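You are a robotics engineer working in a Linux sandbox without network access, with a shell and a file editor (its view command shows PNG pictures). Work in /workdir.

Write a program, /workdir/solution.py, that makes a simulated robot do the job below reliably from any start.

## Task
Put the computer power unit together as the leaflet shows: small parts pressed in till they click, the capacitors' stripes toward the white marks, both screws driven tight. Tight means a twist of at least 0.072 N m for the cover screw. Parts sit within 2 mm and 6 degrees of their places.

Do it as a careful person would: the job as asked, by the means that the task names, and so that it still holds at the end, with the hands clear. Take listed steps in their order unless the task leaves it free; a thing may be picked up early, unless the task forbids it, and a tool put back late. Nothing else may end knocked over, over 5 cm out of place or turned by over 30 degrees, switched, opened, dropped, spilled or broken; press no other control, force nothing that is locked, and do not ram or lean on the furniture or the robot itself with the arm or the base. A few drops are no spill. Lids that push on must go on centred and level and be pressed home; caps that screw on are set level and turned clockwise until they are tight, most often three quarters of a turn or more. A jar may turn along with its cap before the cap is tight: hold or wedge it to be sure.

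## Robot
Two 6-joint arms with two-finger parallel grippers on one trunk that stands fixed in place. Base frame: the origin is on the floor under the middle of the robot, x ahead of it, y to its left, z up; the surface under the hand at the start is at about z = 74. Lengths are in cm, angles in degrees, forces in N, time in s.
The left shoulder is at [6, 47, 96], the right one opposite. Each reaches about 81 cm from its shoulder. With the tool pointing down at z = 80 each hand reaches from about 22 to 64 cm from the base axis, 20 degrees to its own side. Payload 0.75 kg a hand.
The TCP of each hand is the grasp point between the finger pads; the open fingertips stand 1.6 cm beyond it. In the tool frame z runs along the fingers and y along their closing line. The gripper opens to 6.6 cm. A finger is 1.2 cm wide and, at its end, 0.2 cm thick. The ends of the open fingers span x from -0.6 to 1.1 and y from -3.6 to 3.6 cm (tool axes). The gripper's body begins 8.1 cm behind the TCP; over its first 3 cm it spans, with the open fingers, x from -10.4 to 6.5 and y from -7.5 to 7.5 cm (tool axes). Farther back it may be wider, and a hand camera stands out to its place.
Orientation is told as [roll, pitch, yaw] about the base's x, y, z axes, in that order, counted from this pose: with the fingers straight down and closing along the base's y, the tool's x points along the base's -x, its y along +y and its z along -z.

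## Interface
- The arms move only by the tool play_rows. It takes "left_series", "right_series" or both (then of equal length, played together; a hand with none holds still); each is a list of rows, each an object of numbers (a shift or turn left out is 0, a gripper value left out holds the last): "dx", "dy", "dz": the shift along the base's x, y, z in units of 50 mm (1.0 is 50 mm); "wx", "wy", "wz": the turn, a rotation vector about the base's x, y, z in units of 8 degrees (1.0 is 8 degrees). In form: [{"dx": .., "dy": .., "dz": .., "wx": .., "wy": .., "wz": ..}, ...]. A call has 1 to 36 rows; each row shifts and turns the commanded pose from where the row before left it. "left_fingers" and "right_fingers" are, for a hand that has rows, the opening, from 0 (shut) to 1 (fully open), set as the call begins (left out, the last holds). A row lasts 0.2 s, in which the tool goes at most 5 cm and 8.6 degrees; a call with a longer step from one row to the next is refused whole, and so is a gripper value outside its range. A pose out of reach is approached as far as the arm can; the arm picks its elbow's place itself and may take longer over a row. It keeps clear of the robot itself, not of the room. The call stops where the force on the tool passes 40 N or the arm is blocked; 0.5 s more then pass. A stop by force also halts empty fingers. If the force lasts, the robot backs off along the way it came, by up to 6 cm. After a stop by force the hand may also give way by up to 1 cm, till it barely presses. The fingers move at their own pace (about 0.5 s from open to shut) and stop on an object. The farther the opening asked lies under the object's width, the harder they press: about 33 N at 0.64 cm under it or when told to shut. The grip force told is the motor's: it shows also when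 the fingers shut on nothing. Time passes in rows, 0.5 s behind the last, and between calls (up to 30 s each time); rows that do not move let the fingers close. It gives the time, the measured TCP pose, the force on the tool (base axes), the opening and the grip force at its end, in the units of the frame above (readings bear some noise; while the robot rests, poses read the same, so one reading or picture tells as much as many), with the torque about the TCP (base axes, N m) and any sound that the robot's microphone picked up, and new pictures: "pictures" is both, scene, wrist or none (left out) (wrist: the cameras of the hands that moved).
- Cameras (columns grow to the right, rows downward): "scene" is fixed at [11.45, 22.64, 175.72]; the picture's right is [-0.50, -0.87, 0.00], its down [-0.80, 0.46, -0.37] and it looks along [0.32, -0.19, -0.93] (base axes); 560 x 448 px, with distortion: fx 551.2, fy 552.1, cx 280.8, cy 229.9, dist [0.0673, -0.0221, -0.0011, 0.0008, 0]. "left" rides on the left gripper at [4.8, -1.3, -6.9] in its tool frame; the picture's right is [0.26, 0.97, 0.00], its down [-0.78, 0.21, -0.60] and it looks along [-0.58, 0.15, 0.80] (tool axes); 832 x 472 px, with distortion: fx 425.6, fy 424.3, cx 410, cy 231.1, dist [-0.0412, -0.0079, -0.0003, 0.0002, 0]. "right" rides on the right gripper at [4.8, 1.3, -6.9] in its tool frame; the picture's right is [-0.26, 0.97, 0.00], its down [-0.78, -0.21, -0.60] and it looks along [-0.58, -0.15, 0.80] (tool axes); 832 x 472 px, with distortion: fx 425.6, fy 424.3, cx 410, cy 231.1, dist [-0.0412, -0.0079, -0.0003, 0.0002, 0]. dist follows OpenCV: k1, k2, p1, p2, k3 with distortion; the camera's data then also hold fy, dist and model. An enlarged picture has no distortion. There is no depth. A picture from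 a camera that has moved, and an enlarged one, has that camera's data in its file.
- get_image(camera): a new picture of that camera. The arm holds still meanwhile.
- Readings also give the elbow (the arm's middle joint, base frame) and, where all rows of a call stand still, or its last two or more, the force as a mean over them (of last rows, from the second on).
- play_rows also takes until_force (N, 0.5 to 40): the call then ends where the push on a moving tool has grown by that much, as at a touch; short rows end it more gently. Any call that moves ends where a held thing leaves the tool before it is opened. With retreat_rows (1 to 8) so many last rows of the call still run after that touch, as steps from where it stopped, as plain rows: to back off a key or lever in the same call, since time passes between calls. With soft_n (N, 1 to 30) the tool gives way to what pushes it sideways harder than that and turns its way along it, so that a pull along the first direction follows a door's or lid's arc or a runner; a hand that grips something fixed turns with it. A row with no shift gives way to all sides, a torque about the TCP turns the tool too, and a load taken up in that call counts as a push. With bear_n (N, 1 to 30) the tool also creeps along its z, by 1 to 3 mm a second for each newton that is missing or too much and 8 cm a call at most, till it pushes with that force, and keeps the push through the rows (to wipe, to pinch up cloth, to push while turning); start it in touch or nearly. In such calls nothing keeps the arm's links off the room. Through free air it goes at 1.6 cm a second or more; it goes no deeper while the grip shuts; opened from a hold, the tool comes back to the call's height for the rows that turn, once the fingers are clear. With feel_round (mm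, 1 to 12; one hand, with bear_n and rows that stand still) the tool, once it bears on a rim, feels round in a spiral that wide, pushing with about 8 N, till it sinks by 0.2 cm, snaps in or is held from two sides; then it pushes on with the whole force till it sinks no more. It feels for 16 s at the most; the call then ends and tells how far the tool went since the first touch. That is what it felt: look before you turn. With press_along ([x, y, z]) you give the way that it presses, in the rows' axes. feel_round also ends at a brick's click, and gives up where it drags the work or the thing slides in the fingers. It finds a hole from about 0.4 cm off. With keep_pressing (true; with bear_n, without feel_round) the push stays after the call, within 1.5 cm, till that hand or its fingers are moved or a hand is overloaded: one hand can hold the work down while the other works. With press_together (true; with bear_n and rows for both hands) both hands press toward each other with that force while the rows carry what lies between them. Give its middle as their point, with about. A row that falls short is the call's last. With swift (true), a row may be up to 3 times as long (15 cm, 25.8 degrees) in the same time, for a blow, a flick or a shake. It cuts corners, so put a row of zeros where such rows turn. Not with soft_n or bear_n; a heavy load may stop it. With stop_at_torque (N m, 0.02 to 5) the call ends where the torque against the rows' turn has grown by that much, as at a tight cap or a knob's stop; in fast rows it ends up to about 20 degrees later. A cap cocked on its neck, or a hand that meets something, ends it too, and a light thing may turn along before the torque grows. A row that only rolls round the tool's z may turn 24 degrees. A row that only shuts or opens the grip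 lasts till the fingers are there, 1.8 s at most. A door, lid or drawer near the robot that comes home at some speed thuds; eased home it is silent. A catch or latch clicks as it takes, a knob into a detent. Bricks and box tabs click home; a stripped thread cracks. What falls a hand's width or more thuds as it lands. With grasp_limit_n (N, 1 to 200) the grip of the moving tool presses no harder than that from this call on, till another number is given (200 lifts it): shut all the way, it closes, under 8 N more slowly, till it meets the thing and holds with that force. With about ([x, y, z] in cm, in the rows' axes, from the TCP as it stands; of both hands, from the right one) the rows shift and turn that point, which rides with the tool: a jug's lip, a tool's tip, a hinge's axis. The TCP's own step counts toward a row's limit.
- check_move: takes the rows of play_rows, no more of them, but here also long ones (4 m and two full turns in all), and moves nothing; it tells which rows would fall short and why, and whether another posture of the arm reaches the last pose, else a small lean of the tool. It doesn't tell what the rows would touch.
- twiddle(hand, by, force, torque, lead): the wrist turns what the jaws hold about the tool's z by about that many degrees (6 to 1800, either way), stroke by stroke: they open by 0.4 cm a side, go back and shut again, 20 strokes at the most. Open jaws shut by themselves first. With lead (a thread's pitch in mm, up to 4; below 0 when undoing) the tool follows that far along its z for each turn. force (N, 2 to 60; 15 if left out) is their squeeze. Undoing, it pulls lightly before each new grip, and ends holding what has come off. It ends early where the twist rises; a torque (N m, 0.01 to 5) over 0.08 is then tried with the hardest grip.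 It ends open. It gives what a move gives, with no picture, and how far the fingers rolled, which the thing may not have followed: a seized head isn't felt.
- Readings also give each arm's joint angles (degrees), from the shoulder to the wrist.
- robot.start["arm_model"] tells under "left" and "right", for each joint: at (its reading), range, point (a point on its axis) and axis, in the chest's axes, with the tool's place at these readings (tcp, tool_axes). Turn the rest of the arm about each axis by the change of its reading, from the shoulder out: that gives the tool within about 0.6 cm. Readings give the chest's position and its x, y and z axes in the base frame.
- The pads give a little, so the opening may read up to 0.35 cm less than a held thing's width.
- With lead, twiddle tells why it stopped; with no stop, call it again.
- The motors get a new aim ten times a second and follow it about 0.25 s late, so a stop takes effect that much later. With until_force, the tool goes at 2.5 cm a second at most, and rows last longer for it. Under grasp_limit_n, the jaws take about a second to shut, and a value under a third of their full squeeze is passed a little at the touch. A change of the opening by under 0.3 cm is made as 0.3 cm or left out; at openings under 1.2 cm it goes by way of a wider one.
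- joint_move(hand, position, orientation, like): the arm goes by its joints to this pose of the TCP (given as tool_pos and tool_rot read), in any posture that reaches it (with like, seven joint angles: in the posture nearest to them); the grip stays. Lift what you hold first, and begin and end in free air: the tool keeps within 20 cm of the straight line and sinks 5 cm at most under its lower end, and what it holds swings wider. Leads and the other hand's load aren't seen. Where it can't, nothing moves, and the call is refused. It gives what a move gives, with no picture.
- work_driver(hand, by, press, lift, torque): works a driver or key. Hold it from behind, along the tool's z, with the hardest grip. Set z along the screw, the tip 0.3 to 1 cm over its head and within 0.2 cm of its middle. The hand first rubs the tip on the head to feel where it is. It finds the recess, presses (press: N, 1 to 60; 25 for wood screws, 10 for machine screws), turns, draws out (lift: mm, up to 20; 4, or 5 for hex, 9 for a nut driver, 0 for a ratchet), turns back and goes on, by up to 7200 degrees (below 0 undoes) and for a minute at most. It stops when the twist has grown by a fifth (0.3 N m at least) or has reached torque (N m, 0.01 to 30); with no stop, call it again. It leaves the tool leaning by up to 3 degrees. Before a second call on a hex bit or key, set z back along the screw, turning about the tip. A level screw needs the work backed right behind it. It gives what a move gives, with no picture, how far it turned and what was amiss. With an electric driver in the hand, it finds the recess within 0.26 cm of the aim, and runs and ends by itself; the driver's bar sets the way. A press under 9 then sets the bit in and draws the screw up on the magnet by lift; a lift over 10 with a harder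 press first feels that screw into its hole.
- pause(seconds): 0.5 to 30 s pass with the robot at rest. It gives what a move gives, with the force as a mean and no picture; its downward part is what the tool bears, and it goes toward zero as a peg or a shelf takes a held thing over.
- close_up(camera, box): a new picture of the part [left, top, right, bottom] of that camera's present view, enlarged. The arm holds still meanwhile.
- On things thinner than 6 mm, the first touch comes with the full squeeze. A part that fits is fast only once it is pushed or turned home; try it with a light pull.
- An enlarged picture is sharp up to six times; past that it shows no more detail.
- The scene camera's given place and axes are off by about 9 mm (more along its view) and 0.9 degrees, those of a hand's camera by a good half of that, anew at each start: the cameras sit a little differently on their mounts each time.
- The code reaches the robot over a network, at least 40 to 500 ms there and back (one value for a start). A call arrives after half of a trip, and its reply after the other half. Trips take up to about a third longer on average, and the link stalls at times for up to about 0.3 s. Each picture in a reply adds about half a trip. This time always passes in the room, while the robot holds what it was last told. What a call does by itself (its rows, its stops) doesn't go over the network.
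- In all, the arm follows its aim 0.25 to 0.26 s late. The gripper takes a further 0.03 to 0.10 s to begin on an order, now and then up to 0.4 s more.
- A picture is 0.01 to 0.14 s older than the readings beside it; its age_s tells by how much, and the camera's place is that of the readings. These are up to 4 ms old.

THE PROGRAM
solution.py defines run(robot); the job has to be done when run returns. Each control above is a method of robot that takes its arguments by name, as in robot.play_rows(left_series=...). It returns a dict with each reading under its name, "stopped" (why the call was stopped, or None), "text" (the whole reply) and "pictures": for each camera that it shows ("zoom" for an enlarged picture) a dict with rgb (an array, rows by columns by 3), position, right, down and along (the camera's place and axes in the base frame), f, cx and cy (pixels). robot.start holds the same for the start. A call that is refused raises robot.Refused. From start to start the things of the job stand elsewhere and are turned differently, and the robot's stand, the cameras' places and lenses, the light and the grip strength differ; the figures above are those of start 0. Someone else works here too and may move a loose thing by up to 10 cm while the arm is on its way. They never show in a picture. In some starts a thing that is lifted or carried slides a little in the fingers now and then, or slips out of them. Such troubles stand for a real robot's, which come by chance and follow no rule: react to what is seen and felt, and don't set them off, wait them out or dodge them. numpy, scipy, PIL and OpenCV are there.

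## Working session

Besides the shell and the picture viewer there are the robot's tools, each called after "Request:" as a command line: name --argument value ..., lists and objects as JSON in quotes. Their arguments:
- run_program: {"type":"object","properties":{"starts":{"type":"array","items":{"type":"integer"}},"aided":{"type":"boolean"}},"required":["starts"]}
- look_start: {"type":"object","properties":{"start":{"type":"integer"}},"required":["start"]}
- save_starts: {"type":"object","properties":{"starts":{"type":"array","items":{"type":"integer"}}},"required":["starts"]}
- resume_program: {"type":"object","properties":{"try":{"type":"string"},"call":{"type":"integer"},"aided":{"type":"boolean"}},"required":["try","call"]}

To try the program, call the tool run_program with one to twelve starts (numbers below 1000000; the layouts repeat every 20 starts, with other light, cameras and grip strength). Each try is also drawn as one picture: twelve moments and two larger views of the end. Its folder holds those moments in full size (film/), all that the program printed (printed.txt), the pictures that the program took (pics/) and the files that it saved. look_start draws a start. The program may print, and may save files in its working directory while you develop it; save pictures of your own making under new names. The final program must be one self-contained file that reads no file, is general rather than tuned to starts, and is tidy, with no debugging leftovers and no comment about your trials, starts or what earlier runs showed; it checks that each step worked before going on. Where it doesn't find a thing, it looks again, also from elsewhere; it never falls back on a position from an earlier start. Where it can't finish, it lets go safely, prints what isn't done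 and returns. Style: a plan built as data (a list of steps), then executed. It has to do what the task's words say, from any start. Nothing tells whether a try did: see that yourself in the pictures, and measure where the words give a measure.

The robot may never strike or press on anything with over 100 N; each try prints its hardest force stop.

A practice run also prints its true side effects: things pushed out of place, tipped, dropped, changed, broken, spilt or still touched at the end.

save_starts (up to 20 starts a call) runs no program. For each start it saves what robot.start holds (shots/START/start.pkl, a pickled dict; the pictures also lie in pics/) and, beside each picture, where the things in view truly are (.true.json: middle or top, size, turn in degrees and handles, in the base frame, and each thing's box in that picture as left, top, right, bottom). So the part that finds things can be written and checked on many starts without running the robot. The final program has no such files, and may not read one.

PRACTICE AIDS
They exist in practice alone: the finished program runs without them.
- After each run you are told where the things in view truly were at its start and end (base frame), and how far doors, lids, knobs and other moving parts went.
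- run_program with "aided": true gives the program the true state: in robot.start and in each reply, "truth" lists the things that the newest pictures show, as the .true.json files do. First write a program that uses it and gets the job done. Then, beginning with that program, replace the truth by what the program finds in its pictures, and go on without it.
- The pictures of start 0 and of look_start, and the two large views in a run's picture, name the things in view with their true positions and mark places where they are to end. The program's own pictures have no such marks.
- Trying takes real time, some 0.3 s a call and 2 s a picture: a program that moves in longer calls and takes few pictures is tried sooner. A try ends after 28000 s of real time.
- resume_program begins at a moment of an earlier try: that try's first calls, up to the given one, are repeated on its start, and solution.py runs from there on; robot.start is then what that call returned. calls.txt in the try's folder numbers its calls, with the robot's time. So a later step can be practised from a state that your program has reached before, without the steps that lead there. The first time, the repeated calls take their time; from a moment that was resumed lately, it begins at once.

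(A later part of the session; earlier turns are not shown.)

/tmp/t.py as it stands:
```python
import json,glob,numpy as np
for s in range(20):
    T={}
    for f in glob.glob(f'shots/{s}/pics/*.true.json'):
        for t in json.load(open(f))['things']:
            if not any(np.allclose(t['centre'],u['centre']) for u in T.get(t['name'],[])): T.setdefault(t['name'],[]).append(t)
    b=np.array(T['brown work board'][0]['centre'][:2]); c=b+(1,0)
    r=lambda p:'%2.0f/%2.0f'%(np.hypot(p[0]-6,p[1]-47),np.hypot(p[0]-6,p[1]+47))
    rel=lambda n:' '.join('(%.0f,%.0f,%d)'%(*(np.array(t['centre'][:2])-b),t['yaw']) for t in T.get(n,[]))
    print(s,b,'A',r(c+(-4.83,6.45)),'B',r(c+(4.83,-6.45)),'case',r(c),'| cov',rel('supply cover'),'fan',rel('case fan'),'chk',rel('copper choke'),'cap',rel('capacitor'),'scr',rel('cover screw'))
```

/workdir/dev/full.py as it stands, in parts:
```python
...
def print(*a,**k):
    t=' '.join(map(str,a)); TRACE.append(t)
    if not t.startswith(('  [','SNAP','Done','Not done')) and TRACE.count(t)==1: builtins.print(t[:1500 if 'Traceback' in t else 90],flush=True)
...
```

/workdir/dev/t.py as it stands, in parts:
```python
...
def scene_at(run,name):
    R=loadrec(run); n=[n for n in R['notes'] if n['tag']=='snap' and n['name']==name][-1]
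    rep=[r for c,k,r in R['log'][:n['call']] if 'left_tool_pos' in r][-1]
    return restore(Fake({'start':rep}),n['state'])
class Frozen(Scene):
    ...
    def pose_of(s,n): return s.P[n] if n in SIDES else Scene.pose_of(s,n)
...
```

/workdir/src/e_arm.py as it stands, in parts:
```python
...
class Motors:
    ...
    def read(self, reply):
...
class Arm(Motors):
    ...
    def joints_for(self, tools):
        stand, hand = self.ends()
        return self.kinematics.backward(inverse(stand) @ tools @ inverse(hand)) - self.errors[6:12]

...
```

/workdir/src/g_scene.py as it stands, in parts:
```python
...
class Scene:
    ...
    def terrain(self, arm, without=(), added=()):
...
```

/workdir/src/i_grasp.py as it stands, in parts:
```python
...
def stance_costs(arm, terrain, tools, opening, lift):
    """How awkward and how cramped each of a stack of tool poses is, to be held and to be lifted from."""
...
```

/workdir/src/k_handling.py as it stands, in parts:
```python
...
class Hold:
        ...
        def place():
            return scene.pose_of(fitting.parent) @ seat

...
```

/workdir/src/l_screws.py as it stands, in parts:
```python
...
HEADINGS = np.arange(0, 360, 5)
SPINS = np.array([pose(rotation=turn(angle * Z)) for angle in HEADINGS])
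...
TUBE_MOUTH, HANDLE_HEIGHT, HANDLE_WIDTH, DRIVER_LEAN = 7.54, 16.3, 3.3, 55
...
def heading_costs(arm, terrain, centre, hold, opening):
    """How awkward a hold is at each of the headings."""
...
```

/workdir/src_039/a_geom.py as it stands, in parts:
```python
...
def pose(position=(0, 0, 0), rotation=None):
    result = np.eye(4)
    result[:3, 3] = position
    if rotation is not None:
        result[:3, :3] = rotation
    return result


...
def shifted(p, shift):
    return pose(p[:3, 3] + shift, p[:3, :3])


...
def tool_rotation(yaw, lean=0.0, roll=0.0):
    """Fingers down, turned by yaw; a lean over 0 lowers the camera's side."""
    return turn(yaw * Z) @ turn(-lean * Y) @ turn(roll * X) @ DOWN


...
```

View /workdir/runs/043_start32/film.png

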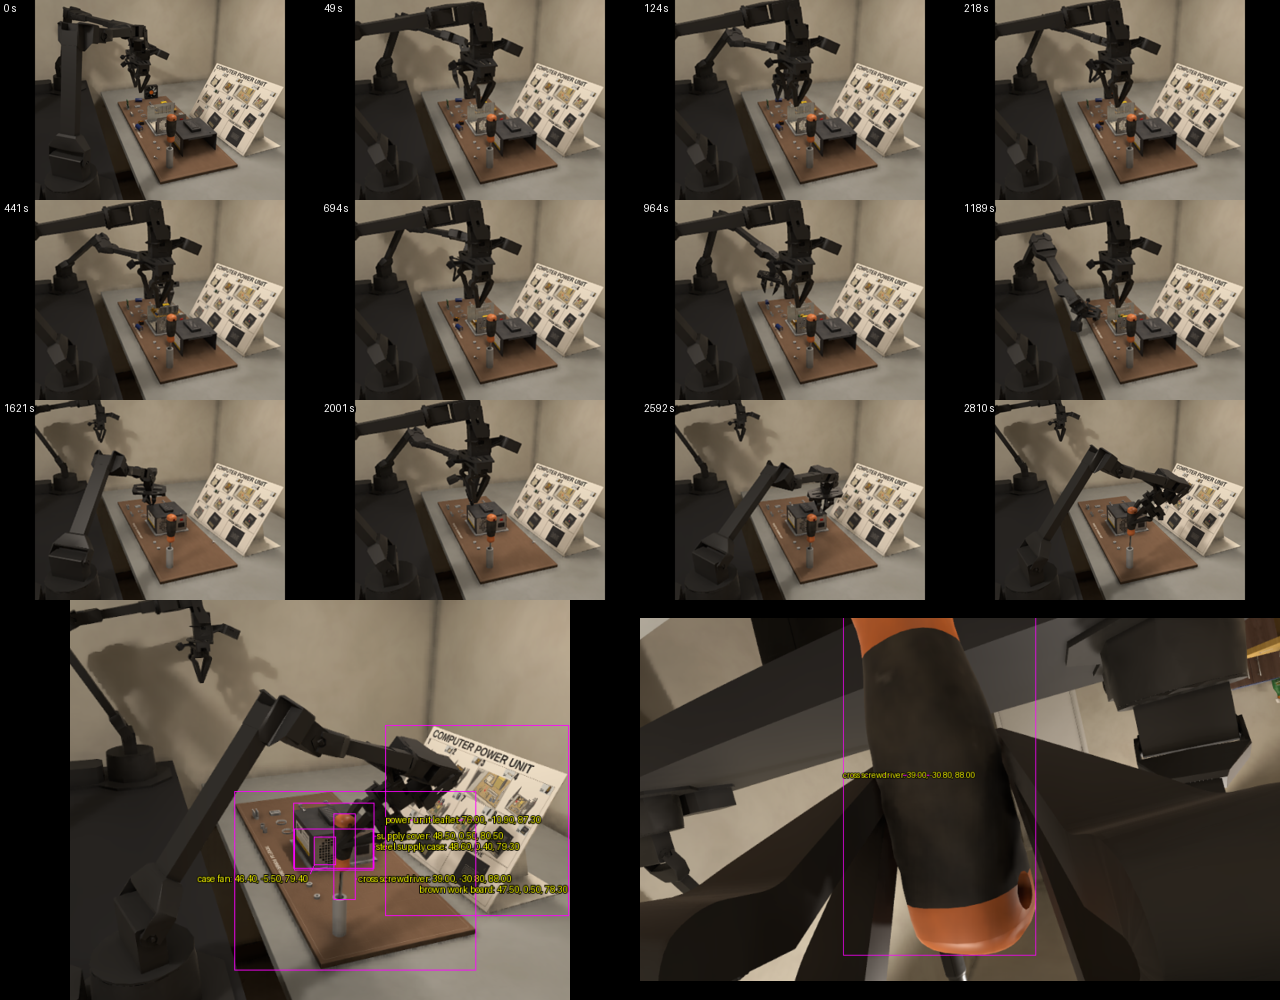

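```bash
cd /workdir && export OMP_NUM_THREADS=1 OPENBLAS_NUM_THREADS=1 && grep -n "JOINT_LOW\b.*=\|JOINT_HIGH.*=" src/a_geom.py; cat > /tmp/a.py <<'E'
exec(open('/workdir/dev/t.py').read())
S=scene_at('043_start32','s14'); arm=S.arms['right']
hold=pose(HANDLE_HEIGHT*Z,tool_rotation(0,DRIVER_LEAN))@pose(-0.2*X); place=S.pose_of('driver')
T=S.terrain(arm); c=heading_costs(arm,T,place[:3,3],hold,5.0)
tools=pose(place[:3,3])@SPINS@hold
c2=stance_costs(arm,T,tools,5.0,10.0)
for h,a,b,t in zip(HEADINGS,c,c2,tools):
    if np.isfinite(a): print(h,round(a,2),round(b,2),arm.joints_for(t).round(),arm.joints_for(shifted(t,10*Z)).round())
E
python3 /tmp/a.py
```

```text
83:JOINT_LOW = np.array([-175.0, -104.0, 2.0, -175.0, -105.0, -175.0])
84:JOINT_HIGH = np.array([175.0, 70.0, 178.0, 175.0, 126.0, 175.0])
0 0.74 0.32 [  46.   -3.  143. -100.   36.  132.] [ 45. -18. 134. -67.  40.  91.]
5 0.95 0.36 [  43.   -5.  145. -108.   32.  134.] [ 43. -20. 136. -66.  34.  86.]
10 1.35 0.43 [  40.   -6.  147. -118.   27.  139.] [ 40. -21. 137. -64.  27.  79.]
15 2.49 0.97 [  36.   -7.  148. -131.   23.  146.] [ 36. -23. 138. -58.  21.  68.]
20 4.02 1.38 [  33.   -8.  149. -150.   19.  158.] [ 33. -23. 138. -44.  15.  51.]
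40 2.91 0.84 [  17.   -6.  148.  123.   24. -140.] [ 17. -22. 138.  58.  23. -70.]
45 1.84 0.66 [  14.   -5.  146.  111.   29. -133.] [ 14. -21. 136.  62.  30. -79.]
50 1.34 0.62 [  11.   -4.  145.  102.   33. -130.] [ 11. -19. 135.  64.  36. -85.]
55 1.07 0.59 [   8.   -2.  143.   94.   38. -128.] [  8. -17. 133.  64.  42. -90.]
60 0.91 0.56 [   6.   -1.  141.   88.   42. -127.] [  6. -15. 131.  64.  48. -94.]
65 0.8 0.54 [   5.    1.  138.   83.   47. -126.] [  5. -13. 129.  63.  53. -97.]
70 0.73 0.52 [   3.    3.  136.   78.   51. -126.] [   3.  -10.  127.   62.   58. -100.]
75 0.67 0.5 [   2.    5.  133.   73.   55. -126.] [   2.   -8.  124.   61.   63. -103.]
80 0.62 0.48 [   2.    7.  130.   69.   59. -127.] [   2.   -5.  122.   59.   67. -105.]
85 0.59 0.47 [   1.    9.  127.   66.   63. -127.] [   1.   -3.  119.   58.   72. -108.]
90 0.56 0.46 [   1.   11.  124.   62.   66. -128.] [   1.   -0.  116.   56.   76. -110.]
95 0.54 0.44 [   1.   13.  121.   59.   70. -128.] [   1.    2.  113.   54.   80. -112.]
100 0.53 0.43 [   1.   15.  118.   56.   74. -129.] [   1.    4.  110.   53.   84. -114.]
105 0.51 0.42 [   2.   17.  114.   53.   77. -130.] [   2.    7.  107.   51.   88. -115.]
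110 0.49 0.41 [   3.   19.  111.   50.   80. -131.] [   3.    9.  103.   49.   91. -117.]
115 0.48 0.4 [   3.   21.  108.   48.   84. -132.] [   3.   12.  100.   48.   95. -119.]
120 0.47 0.39 [   4.   23.  105.   45.   87. -133.] [   4.   14.   97.   46.   99. -121.]
125 0.46 0.38 [   5.   25.  101.   43.   91. -135.] [   5.   16.   94.   44.  102. -123.]
130 0.45 0.38 [   6.   27.   98.   41.   94. -136.] [   6.   18.   91.   42.  105. -125.]
135 0.43 0.37 [   7.   28.   95.   38.   97. -138.] [   7.   20.   87.   41.  109. -127.]
140 0.42 0.37 [   8.   30.   92.   36.  100. -139.] [   8.   22.   84.   39.  112. -129.]
145 0.41 0.42 [  10.   32.   89.   34.  103. -141.] [  10.   24.   81.   37.  115. -131.]
150 0.4 0.54 [  11.   33.   86.   31.  106. -143.] [  11.   26.   78.   35.  118. -134.]
155 0.39 0.72 [  12.   35.   83.   29.  109. -145.] [  12.   28.   75.   33.  121. -136.]
160 0.38 inf [  14.   36.   81.   27.  111. -148.] [  13.   29.   73.   30.  124. -139.]
165 0.44 inf [  15.   37.   78.   24.  114. -150.] [  15.   31.   70.   28.  127. -142.]
170 0.28 inf [  16.   39.   76.   21.  116. -153.] [  16.   32.   68.   25.  129. -145.]
175 0.47 inf [  18.   40.   74.   19.  118. -156.] [  18.   33.   65.   22.  132. -149.]
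180 0.69 inf [  19.   41.   72.   16.  120. -159.] [  19.   35.   63.   19.  134. -153.]
185 0.91 inf [  21.   42.   71.   13.  121. -162.] [  21.   36.   62.   16.  136. -157.]
230 1.15 inf [ 34.  41.  71. -17. 121. 164.] [ 34.  35.  62. -20. 135. 159.]
235 0.93 inf [ 36.  40.  73. -20. 119. 161.] [ 36.  34.  64. -24. 133. 155.]
240 0.72 inf [ 37.  39.  75. -23. 117. 158.] [ 37.  33.  66. -27. 131. 151.]
245 0.54 inf [ 39.  38.  77. -25. 115. 155.] [ 39.  32.  68. -29. 129. 147.]
250 0.43 inf [ 40.  37.  79. -28. 113. 152.] [ 40.  30.  71. -32. 126. 144.]
255 0.39 inf [ 42.  36.  82. -31. 110. 150.] [ 42.  29.  73. -34. 123. 141.]
260 0.4 0.66 [ 43.  34.  84. -33. 108. 147.] [ 43.  27.  76. -37. 120. 138.]
265 0.41 0.5 [ 44.  33.  87. -35. 105. 145.] [ 44.  25.  79. -39. 117. 136.]
270 0.42 0.4 [ 46.  31.  90. -38. 102. 143.] [ 46.  23.  82. -41. 114. 133.]
275 0.43 0.38 [ 47.  29.  93. -40.  99. 142.] [ 47.  21.  85. -43. 111. 131.]
280 0.45 0.38 [ 48.  28.  96. -42.  96. 140.] [ 48.  19.  88. -44. 108. 129.]
285 0.46 0.39 [ 49.  26.  99. -45.  93. 138.] [ 49.  17.  92. -46. 104. 127.]
290 0.47 0.4 [ 50.  24. 102. -47.  89. 137.] [ 50.  15.  95. -48. 101. 125.]
295 0.48 0.41 [ 51.  22. 105. -49.  86. 136.] [ 51.  13.  98. -50.  97. 123.]
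300 0.5 0.42 [ 52.  20. 109. -52.  83. 135.] [ 52.  11. 101. -51.  94. 121.]
305 0.51 0.43 [ 52.  18. 112. -54.  79. 134.] [ 52.   8. 104. -53.  90. 120.]
310 0.53 0.44 [ 53.  16. 115. -57.  76. 133.] [ 53.   6. 108. -55.  86. 118.]
315 0.55 0.45 [ 53.  14. 118. -60.  72. 132.] [ 53.   4. 111. -56.  82. 116.]
320 0.56 0.46 [ 54.  12. 122. -63.  69. 131.] [ 53.   1. 114. -58.  78. 114.]
325 0.59 0.48 [ 54.  10. 125. -66.  65. 131.] [ 54.  -1. 117. -60.  74. 112.]
330 0.61 0.49 [ 53.   8. 128. -70.  61. 130.] [ 53.  -4. 120. -61.  70. 110.]
335 0.64 0.51 [ 53.   6. 131. -74.  57. 130.] [ 53.  -6. 122. -63.  66. 108.]
340 0.38 0.23 [ 52.   4. 134. -78.  53. 129.] [ 52.  -9. 125. -64.  61. 105.]
345 0.44 0.25 [ 51.   2. 136. -82.  49. 129.] [ 51. -11. 128. -66.  56. 102.]
350 0.51 0.27 [ 50.   0. 139. -87.  45. 130.] [ 50. -14. 130. -67.  51.  99.]
355 0.6 0.29 [ 48.  -1. 141. -93.  41. 130.] [ 48. -16. 132. -67.  46.  95.]
```

```bash
cd /workdir && grep -n "SNAP s14" runs/043_start33/trace.txt; awk '/SNAP s14/{f=1} f' runs/043_start33/trace.txt | cut -c1-200 | head -120
```

```text
605:SNAP s14 call 1277
SNAP s14 call 1277
Done: run the second screw down.
  [1280 t2584] travel right (-8.62 -40.53 29.02|116 -134 -30) q [  5 -16 113  15  94 -72] cpu 0.1
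  [1282 t2584] look rwz reg 0.84/1036 driver 0.85/280 (-10.00 -30.95 0.03|0 2 0) pic 286
  [1283 t2591] travel right (-8.48 -31.01 20.08|-154 14 82) q [  19   20  102   26  108 -148] cpu 0.1
  [1285 t2591] look rwz reg 0.00/0 driver 0.79/412 (-9.94 -30.96 0.01|0 2 -0) pic 288
  [1286 t2594] trim left [ 0.02  0.02 -0.29 -0.04 -0.03 -0.25]
  [1287 t2594] look rz reg 0.00/0 driver 0.81/181 (-9.93 -30.94 0.01|0 2 -0) pic 289
  [1287 t2594] trim left [ 0.03 -0.07  0.    0.16  0.3  -0.31]
  [1289 t2598] trim left [ 0.02  0.03 -0.02  0.41 -1.22 -0.03]
  [1292 t2603] look rz reg 0.00/0 driver 0.74/196 (-10.11 -31.09 2.48|-1 2 -0) ray [-0.46  0.15 -0.88] pic 290
  [1292 t2603] picked driver opening 3.07
  [1292 t2603] stroke Stroke(cost=np.float64(7.108880735670867), first=np.int64(130), span=70)
  [1294 t2611] travel right (5.94 -6.69 26.84|-128 60 68) q [ 30  45  44  56  97 -90] cpu 0.1
  [1308 t2626] twists from 130 F 0.0 [0.02 0.15 0.15 0.17 0.09 0.17 0.21 0.12 0.17 0.13 0.11 0.13 0.1  0.14]
  [1313 t2637] look lwz reg 0.75/2200 driver 0.85/166 (5.20 -6.88 10.19|-1 -1 -40) ray [-0.07 -0.84 -0.54] pic 292
  [1317 t2643] look lwz reg 0.84/1405 driver 0.85/174 (5.21 -6.78 10.16|-1 -1 -40) ray [ 0.43 -0.51 -0.74] pic 294
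  [1327 t2660] trim left [ 0.1   0.1   0.35  1.1  -1.07  0.01]
  [1329 t2661] look lz reg 0.85/737 driver 0.88/84 (4.75 -6.49 8.94|-1 0 -40) ray [ 0.42 -0.49 -0.77] pic 295
  [1333 t2667] trim left [ 0.01  0.03  0.12  1.07 -0.91 -0.04]
  [1335 t2668] look lz reg 0.84/789 driver 0.89/77 (4.83 -6.46 9.00|-1 0 -40) ray [ 0.42 -0.49 -0.77] pic 296
  [1336 t2671] lower left [ 0.06 -0.03 -0.18  0.78 -0.8  -0.71] F [2.3 0.1 3.6]
  [1338 t2672] look lz reg 0.84/796 driver 0.87/76 (4.80 -6.42 8.68|-1 0 -39) ray [ 0.41 -0.48 -0.77] pic 297
  [1341 t2675] look lz reg 0.84/782 driver 0.88/78 (4.85 -6.47 8.58|-2 -1 -39) ray [ 0.41 -0.48 -0.77] pic 298
  [1341 t2675] seated [ 0.   -0.04 -0.36]
  [1345 t2685] twists from 130 F 10 [0.29 0.39 0.46]
  [1346 t2686] ease at [ 5.71 -6.58 25.05] F [-16.   -9.8  -0.1]
  [1348 t2690] STROKE (True, np.int64(15))
SNAP s15 call 1348
Done: drive the first screw tight.
  [1348 t2690] stroke Stroke(cost=np.float64(9.224375402908988), first=np.int64(45), span=50)
  [1349 t2697] travel right (-3.69 6.40 27.70|-48 115 25) q [ 70  20  85 -49  28  65] cpu 0.2
  [1359 t2708] twists from 45 F 0.0 [0.1  0.12 0.04 0.06 0.12 0.12 0.09 0.1  0.13 0.05]
  [1364 t2718] look lwz reg 0.73/1618 driver 0.85/180 (-4.52 6.80 10.85|2 1 -125) ray [-0.21 -0.63 -0.75] pic 300
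  [1368 t2725] look lwz reg 0.82/1704 driver 0.87/186 (-4.47 6.82 10.97|2 1 -125) ray [ 0.45 -0.5  -0.74] pic 302
  [1378 t2742] trim left [ 0.17  0.12  0.24 -0.19 -0.94  0.54]
  [1380 t2743] look lz reg 0.86/1041 driver 0.91/78 (-5.03 6.34 8.92|-1 0 -125) ray [ 0.42 -0.49 -0.77] pic 303
  [1386 t2753] trim left [-0.02 -0.05  0.05 -0.4  -0.45  0.31]
  [1388 t2754] look lz reg 0.85/1047 driver 0.91/81 (-4.84 6.47 8.93|-0 0 -125) ray [ 0.42 -0.49 -0.76] pic 304
  [1389 t2757] lower left [-0.17 -0.2  -0.42 -0.38  0.02 -0.28] F [-2.  -6.3  2.4]
  [1391 t2758] look lz reg 0.85/1031 driver 0.90/80 (-4.66 6.66 8.81|0 -0 -124) ray [ 0.43 -0.48 -0.77] pic 305
  [1394 t2762] look lz reg 0.84/1031 driver 0.91/77 (-4.86 6.05 9.29|-1 -1 -125) ray [ 0.42 -0.5  -0.76] pic 306
  [1403 t2776] trim left [ 0.05 -0.01  0.11  0.21 -0.2   0.21]
  [1405 t2777] look lz reg 0.85/1020 driver 0.91/78 (-4.84 6.36 9.04|-0 -1 -125) ray [ 0.42 -0.49 -0.76] pic 307
  [1406 t2779] trim left [-0.02  0.03 -0.11  0.62  0.3  -0.39]
  [1408 t2780] look lz reg 0.85/1011 driver 0.90/80 (-4.82 6.42 9.07|-0 -1 -124) ray [ 0.42 -0.49 -0.76] pic 308
  [1409 t2783] lower left [-0.1  -0.01 -0.24  0.67  0.07 -0.04] F [-0.4 -5.7  0.5]
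  [1411 t2784] look lz reg 0.85/1013 driver 0.90/78 (-4.80 6.41 8.61|-1 -1 -125) ray [ 0.42 -0.49 -0.77] pic 309
  [1414 t2788] look lz reg 0.85/1011 driver 0.91/78 (-4.86 6.44 8.61|-1 -0 -126) ray [ 0.42 -0.48 -0.77] pic 310
  [1414 t2788] seated [-0.  -0.  -0.2]
  [1425 t2805] twists from 45 F 10 [0.08 0.12 0.09 0.09 0.08 0.13 0.13 0.1  0.15 0.03]
  [1426 t2806] ease at [-4.24  6.89 25.09] F [ 1.6 18.1  2.1]
  [1428 t2810] STROKE (np.False_, np.int64(50))
  [1431 t2823] travel right (-8.97 -30.85 24.73|-154 12 81) q [  20   15   99   27  114 -145] cpu 0.1
  [1436 t2833] look lwz reg 0.82/853 driver 0.87/159 (-9.79 -30.39 8.21|1 -1 1) ray [ 0.53 -0.59 -0.61] pic 312
  [1440 t2840] look lwz reg 0.85/627 driver 0.89/193 (-9.87 -30.39 8.17|1 -1 1) ray [-0.07 -0.82 -0.56] pic 314
  [1443 t2846] trim left [ 0.01 -0.08  0.2  -0.33 -0.14 -0.45]
  [1444 t2848] lower left [ 0.02  0.16  0.05  0.77 -1.41  0.12] F [-5.9 -1.5  0. ]
  [1446 t2849] look lz reg 0.85/369 driver 0.92/85 (-10.08 -31.15 6.57|-1 1 0) ray [-0.07 -0.81 -0.58] pic 315
  [1449 t2862] lower left [ 0.12  0.07 -0.16  0.26 -0.65 -0.32] F [3.4 0.3 3.5]
  [1454 t2876] travel right (-9.57 -41.72 28.51|-139 82 3) q [   0  -32  126   17   78 -116] cpu 0.1
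  [1456 t2876] look rwz reg 0.84/862 driver 0.85/289 (-10.09 -31.08 0.01|-0 2 0) pic 317
  [1457 t2883] travel right (-8.47 -31.03 20.01|143 38 -78) q [  33   26   93    4  117 -171] cpu 0.1
  [1459 t2883] look rwz reg 0.00/0 driver 0.71/392 (-10.13 -31.14 -0.09|-1 2 2) pic 319
  [1460 t2887] trim left [ 0.11 -0.08 -0.29  0.29 -0.01  0.09]
  [1461 t2887] look rz reg 0.00/0 driver 0.82/180 (-10.13 -31.12 -0.04|-0 2 3) pic 320
  [1468 t2898] trim left [ 0.01  0.01 -0.01  1.18  0.98 -0.09]
  [1470 t2902] trim left [ 0.03 -0.04  0.01  1.81  0.04 -0.13]
  [1473 t2907] look rz reg 0.00/0 driver 0.54/195 (-9.90 -31.70 2.63|-3 -0 2) ray [-0.42 -0.22 -0.88] pic 321
  [1473 t2907] picked driver opening 3.00
  [1473 t2907] stroke Stroke(cost=np.float64(9.240227144654384), first=np.int64(45), span=50)
  [1475 t2922] travel right (-3.69 6.52 26.98|-49 117 26) q [ 69  21  84 -43  27  60] cpu 0.2
  [1485 t2933] twists from 45 F 0.0 [ 0.1   0.11  0.08  0.12  0.15  0.12  0.1   0.17  0.   -0.02]
  [1490 t2943] look lwz reg 0.73/1596 driver 0.87/169 (-4.65 6.11 10.50|2 -2 -165) ray [-0.21 -0.64 -0.74] pic 323
  [1494 t2950] look lwz reg 0.82/1685 driver 0.87/171 (-4.63 6.05 10.54|2 -2 -165) ray [ 0.43 -0.5  -0.75] pic 325
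  [1495 t2953] trim left [-0.02 -0.07 -0.17  0.55  0.3   0.18]
  [1497 t2954] look lz reg 0.86/1006 driver 0.91/79 (-4.83 6.55 9.31|1 -1 -165) ray [ 0.42 -0.48 -0.77] pic 326
  [1507 t2970] trim left [-0.01  0.1   0.07  1.21  0.22 -0.08]
  [1509 t2971] look lz reg 0.86/1016 driver 0.91/80 (-4.81 6.36 8.88|1 -2 -165) ray [ 0.42 -0.48 -0.77] pic 327
  [1510 t2974] lower left [-0.09 -0.1  -0.26  1.03  0.08 -0.11] F [-1.6 -9.4  2.9]
  [1512 t2975] look lz reg 0.84/1002 driver 0.91/79 (-4.87 6.47 8.62|-0 -2 -165) ray [ 0.42 -0.48 -0.77] pic 328
  [1515 t2979] look lz reg 0.85/1020 driver 0.91/81 (-4.88 6.44 8.60|-1 -1 -166) ray [ 0.41 -0.48 -0.77] pic 329
  [1515 t2979] seated [-0.01  0.   -0.2 ]
  [1526 t2996] twists from 45 F 10 [ 0.12  0.13  0.11  0.07 -0.01  0.16  0.17  0.29  0.29  0.3 ]
  [1527 t2998] ease at [-3.75  6.57 25.04] F [ 1.4 10.1  1.2]
  [1528 t3000] ease at [-3.51  6.56 25.31] F [ -2.8 -14.1  -3.7]
  [1529 t3001] ease at [-3.54  6.65 25.36] F [ 2.7  8.7 -3.4]
  [1530 t3003] ease at [-3.6   6.44 25.46] F [ 4.9 18.7 -1.1]
  [1531 t3004] ease at [-3.38  6.48 25.47] F [ 1.8 12.1 -1.4]
  [1532 t3006] ease at [-3.32  6.82 25.39] F [ -4.2 -18.6  -2.8]
  [1533 t3008] ease at [-4.01  6.54 25.29] F [ 5.1 19.9 -0.7]
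  [1534 t3010] ease at [-3.68  6.29 25.31] F [ 1.3 16.  -1.9]
  [1535 t3012] ease at [-3.17  6.99 25.32] F [ -4.5 -18.6  -3.3]
  [1536 t3014] ease at [-4.1   6.77 25.36] F [ 5.4 20.3  0. ]
  [1537 t3017] ease at [-3.63  5.76 25.3 ] F [ 2.7 18.1 -0.4]
  [1538 t3020] ease at [-2.73  6.83 25.29] F [ -3.8 -17.5  -2.2]
  [1539 t3023] ease at [-4.2   7.3  25.33] F [ -1.4 -12.5  -1.2]
  [1540 t3026] ease at [-4.23  5.58 25.29] F [ 3.8 18.9 -0.8]
  [1541 t3029] ease at [-2.39  6.27 25.29] F [ -5.1 -17.9  -3.5]
  [1542 t3032] ease at [-3.7   7.8  25.32] F [ -3.6 -19.4  -3.4]
Setback: the bit does not come out of the screw.
  [1545 t3049] travel right (-8.82 -30.71 24.63|144 37 -72) q [  35   20   90    4  122 -168] cpu 0.1
  [1550 t3059] look lwz reg 0.81/854 driver 0.86/202 (-8.32 -29.55 8.34|3 -5 0) ray [ 0.56 -0.56 -0.61] pic 331
  [1554 t3066] look lwz reg 0.85/640 driver 0.89/150 (-8.37 -29.55 8.38|4 -5 -0) ray [-0.03 -0.82 -0.57] pic 333
  [1558 t3074] trim left [ 0.02  0.    0.1   0.01  0.24 -0.05]
  [1559 t3076] lower left [ 0.15 -0.03  0.11  0.35 -1.23 -0.64] F [-6.2 -4.7  1.1]
  [1561 t3078] look lz reg 0.86/375 driver 0.92/84 (-10.18 -30.98 6.45|-0 1 1) ray [-0.08 -0.8  -0.59] pic 334
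  [1564 t3091] lower left [-0.01  0.01 -0.17 -0.14 -0.01 -0.16] F [-1.  -1.   7.8]
  [1569 t3106] travel right (-9.71 -41.81 28.41|-139 82 3) q [   0  -32  126   17   78 -116] cpu 0.1
  [1571 t3106] look rwz reg 0.84/897 driver 0.85/282 (-9.78 -30.98 -0.06|2 -3 1) pic 336
  [1572 t3112] travel right (-9.55 -31.60 19.93|146 38 -72) q [  34   21   98    4  112 -170] cpu 0.1
  [1574 t3112] look rwz reg 0.00/0 driver 0.78/381 (-9.81 -31.02 -0.16|2 -3 2) pic 338
  [1577 t3119] trim left [ 0.07  0.02 -0.08  0.84 -0.29 -0.09]
  [1578 t3119] look rz reg 0.00/0 driver 0.83/185 (-9.82 -31.01 -0.10|2 -3 3) pic 339
  [1579 t3121] trim left [ 0.03  0.03 -0.03  0.7  -0.7   0.5 ]
  [1582 t3126] trim left [ 0.09 -0.01 -0.04  0.26 -0.14  0.14]
  [1585 t3131] look rz reg 0.00/0 driver 0.68/187 (-9.91 -31.01 2.79|2 -3 3) ray [-0.36 -0.14 -0.92] pic 340
  [1585 t3131] picked driver opening 2.92
  [1585 t3131] stroke Stroke(cost=np.float64(9.24955938653358), first=np.int64(45), span=50)
  [1587 t3146] travel right (-3.53 6.21 27.04|-49 117 25) q [ 69  21  85 -44  28  60] cpu 0.1
```

```bash
cd /workdir && awk '/SNAP s14/{f=1} f' runs/043_start33/trace.txt | cut -c1-200 | tail -n +121; sed -n 1540,1548p runs/043_start33/calls.txt | cut -c1-250
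```

```text
  [1597 t3156] twists from 45 F 0.0 [ 0.09  0.11  0.12  0.09  0.12  0.15  0.15  0.13  0.02 -0.02]
  [1602 t3166] look lwz reg 0.74/1610 driver 0.88/172 (-4.83 6.56 10.65|1 1 -165) ray [-0.21 -0.63 -0.74] pic 342
  [1606 t3172] look lwz reg 0.82/1693 driver 0.85/172 (-4.85 6.45 10.59|1 1 -164) ray [ 0.43 -0.5  -0.75] pic 344
  [1612 t3183] trim left [ 0.06  0.02  0.15 -0.42 -0.09  0.19]
  [1614 t3185] look lz reg 0.85/1026 driver 0.90/80 (-4.95 6.45 8.97|0 0 -164) ray [ 0.42 -0.49 -0.77] pic 345
  [1617 t3190] trim left [-0.02 -0.06 -0.   -0.39  0.25 -0.28]
  [1619 t3191] look lz reg 0.84/1031 driver 0.91/80 (-4.86 6.50 8.92|1 0 -164) ray [ 0.42 -0.49 -0.77] pic 346
  [1620 t3194] lower left [-0.05  0.01 -0.18 -0.06  0.21  0.06] F [-1.3 -6.1  3.2]
  [1622 t3195] look lz reg 0.84/1015 driver 0.91/78 (-4.84 6.42 8.53|1 -0 -164) ray [ 0.41 -0.48 -0.77] pic 347
  [1625 t3198] look lz reg 0.84/1026 driver 0.91/79 (-4.85 6.39 8.53|0 1 -165) ray [ 0.42 -0.48 -0.77] pic 348
  [1625 t3198] seated [ 0.03 -0.05 -0.25]
  [1636 t3216] twists from 45 F 10 [0.11 0.15 0.15 0.1  0.12 0.13 0.1  0.01 0.06 0.14]
  [1637 t3218] ease at [-4.    6.69 25.04] F [ 1.4 20.1  2.4]
  [1638 t3220] ease at [-4.11  6.78 25.2 ] F [ -2.  -10.9  -1.9]
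  [1639 t3222] ease at [-4.18  6.84 25.16] F [ -3.4 -18.5  -3.1]
  [1640 t3223] ease at [-4.3   6.66 25.37] F [ 2.   2.6 -2.5]
  [1641 t3225] ease at [-4.21  6.69 25.19] F [ -3.8 -16.4  -2.7]
  [1642 t3227] ease at [-4.08  7.04 25.02] F [ -3.8 -21.   -2.3]
  [1643 t3229] ease at [-4.36  6.74 25.06] F [ 5.5 22.2 -0.8]
  [1644 t3231] ease at [-4.34  6.65 25.04] F [ 2.9 21.3  0. ]
  [1645 t3234] ease at [-3.82  7.18 25.01] F [ -4.7 -19.   -2.8]
  [1646 t3236] ease at [-4.48  6.9  25.1 ] F [ 5.7 19.2 -0.3]
  [1647 t3239] ease at [-4.66  6.45 25.02] F [ 5.  23.5 -1.9]
  [1648 t3242] ease at [-3.65  7.2  25.01] F [ -6.7 -20.   -4.8]
  [1649 t3244] ease at [-4.28  7.19 25.15] F [ -3.1 -21.5  -4.4]
  [1650 t3247] ease at [-5.29  6.29 24.96] F [ 4.8 22.8 -1.8]
  [1651 t3251] ease at [-3.77  6.93 25.05] F [ -7.4 -18.5  -4.7]
  [1652 t3254] ease at [-3.61  7.56 25.01] F [ -4.2 -24.8  -3.6]
Setback: the bit does not come out of the screw.
  [1655 t3270] travel right (-9.59 -30.96 25.11|145 40 -73) q [  35   18   92    4  122 -170] cpu 0.1
Setback: the driver has slipped.
  [1661 t3290] travel right (-9.59 -31.21 25.65|144 39 -73) q [  35   18   92    4  123 -170] cpu 0.2
Setback: the driver has slipped.
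  [1667 t3311] travel right (-9.36 -31.26 25.69|144 39 -74) q [  34   18   91    4  123 -170] cpu 0.2
Setback: the driver has slipped.
  [1673 t3332] travel right (-9.28 -31.19 25.48|145 38 -74) q [  34   18   91    5  123 -170] cpu 0.2
Setback: the driver has slipped.
Could not drive the second screw tight: the driver has slipped.
Not done: drive the second screw tight; put the driver back.
  [1679 t3352] travel right (-9.43 -31.22 25.49|144 39 -74) q [  34   18   92    4  123 -170] cpu 0.1
Setback: the driver has slipped.
  [1685 t3373] travel right (-9.36 -31.11 25.62|144 38 -74) q [  34   18   91    4  123 -169] cpu 0.2
Setback: the driver has slipped.
  [1691 t3394] travel right (-9.40 -31.15 25.47|144 39 -74) q [  34   18   91    4  123 -170] cpu 0.2
Setback: the driver has slipped.
  [1697 t3414] travel right (-9.32 -31.17 25.40|144 39 -74) q [  34   19   91    4  123 -170] cpu 0.2
Setback: the driver has slipped.
The hands are not clear: the driver has slipped.
calls 1704 pics 349 real 4097 s, robot 3291 s
1540 3025.6 s play_rows
1541 3028.9 s play_rows
1542 3032.3 s play_rows
1543 3035.8 s play_rows
1544 3043.8 s play_rows
1545 3048.7 s play_rows
1546 3056.9 s play_rows
1547 3057.9 s play_rows
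1548 3059.1 s pause
```

View /workdir/runs/043_start33/film.png

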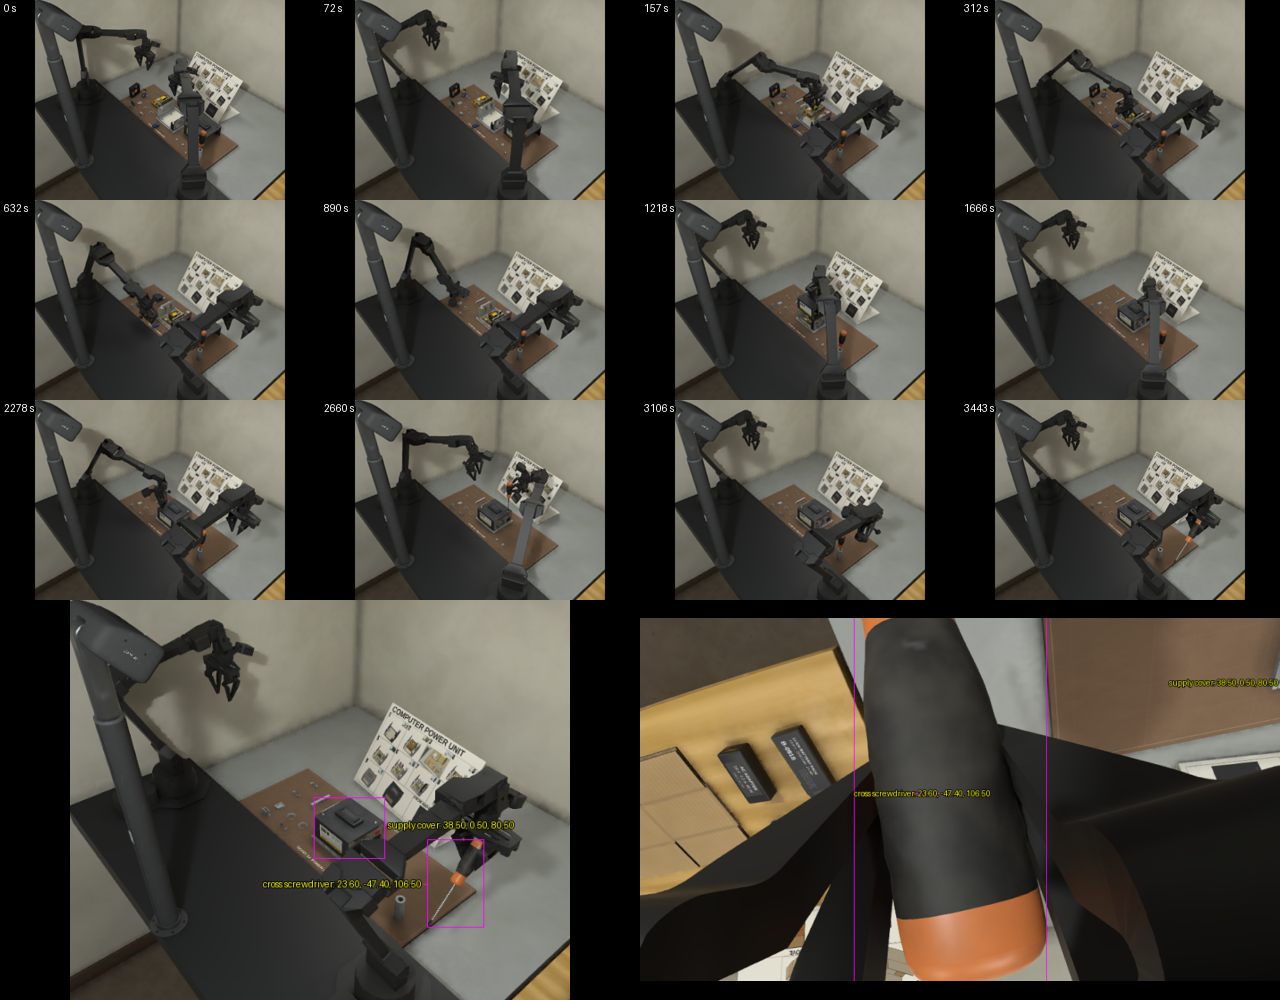

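```bash
cd /workdir; diff <(sed -n '/def stroke/,/def put_aside/p' src_039/l_screws.py) <(sed -n '/def stroke/,/def put_aside/p' src/l_screws.py)
```

```text
23,24c23,24
<         arm.follow([arm.joints] * 3, True)
<         glide(arm, shifted(arm.tool(), 1.5 * Z))
---
>         swing(arm, head() - 0.3 * Z, self.hold(), angle, angle + 10, self.tip(), 3.0)
>         self.draw_out(angle + 10)
25a26,37
> 
>     def draw_out(self, angle):
>         """Lift the bit out of the recess. One that has jammed is rocked under a light pull."""
>         arm, start = self.arm, self.scene.pose_of('driver')[:3, 3]
>         for count in range(16):
>             arm.ease()
>             goal = about(start + 0.8 * Z + 0.1 * count * turn(110 * count * Z) @ X, angle, self.hold())
>             arm.follow(straight(arm, arm.tool(), goal, 0.3), True)
>             if self.scene.pose_of('driver')[2, 3] > start[2] + 0.5:
>                 glide(arm, shifted(arm.tool(), 1.2 * Z))
>                 return
>         raise Trouble('the bit does not come out of the screw')
```

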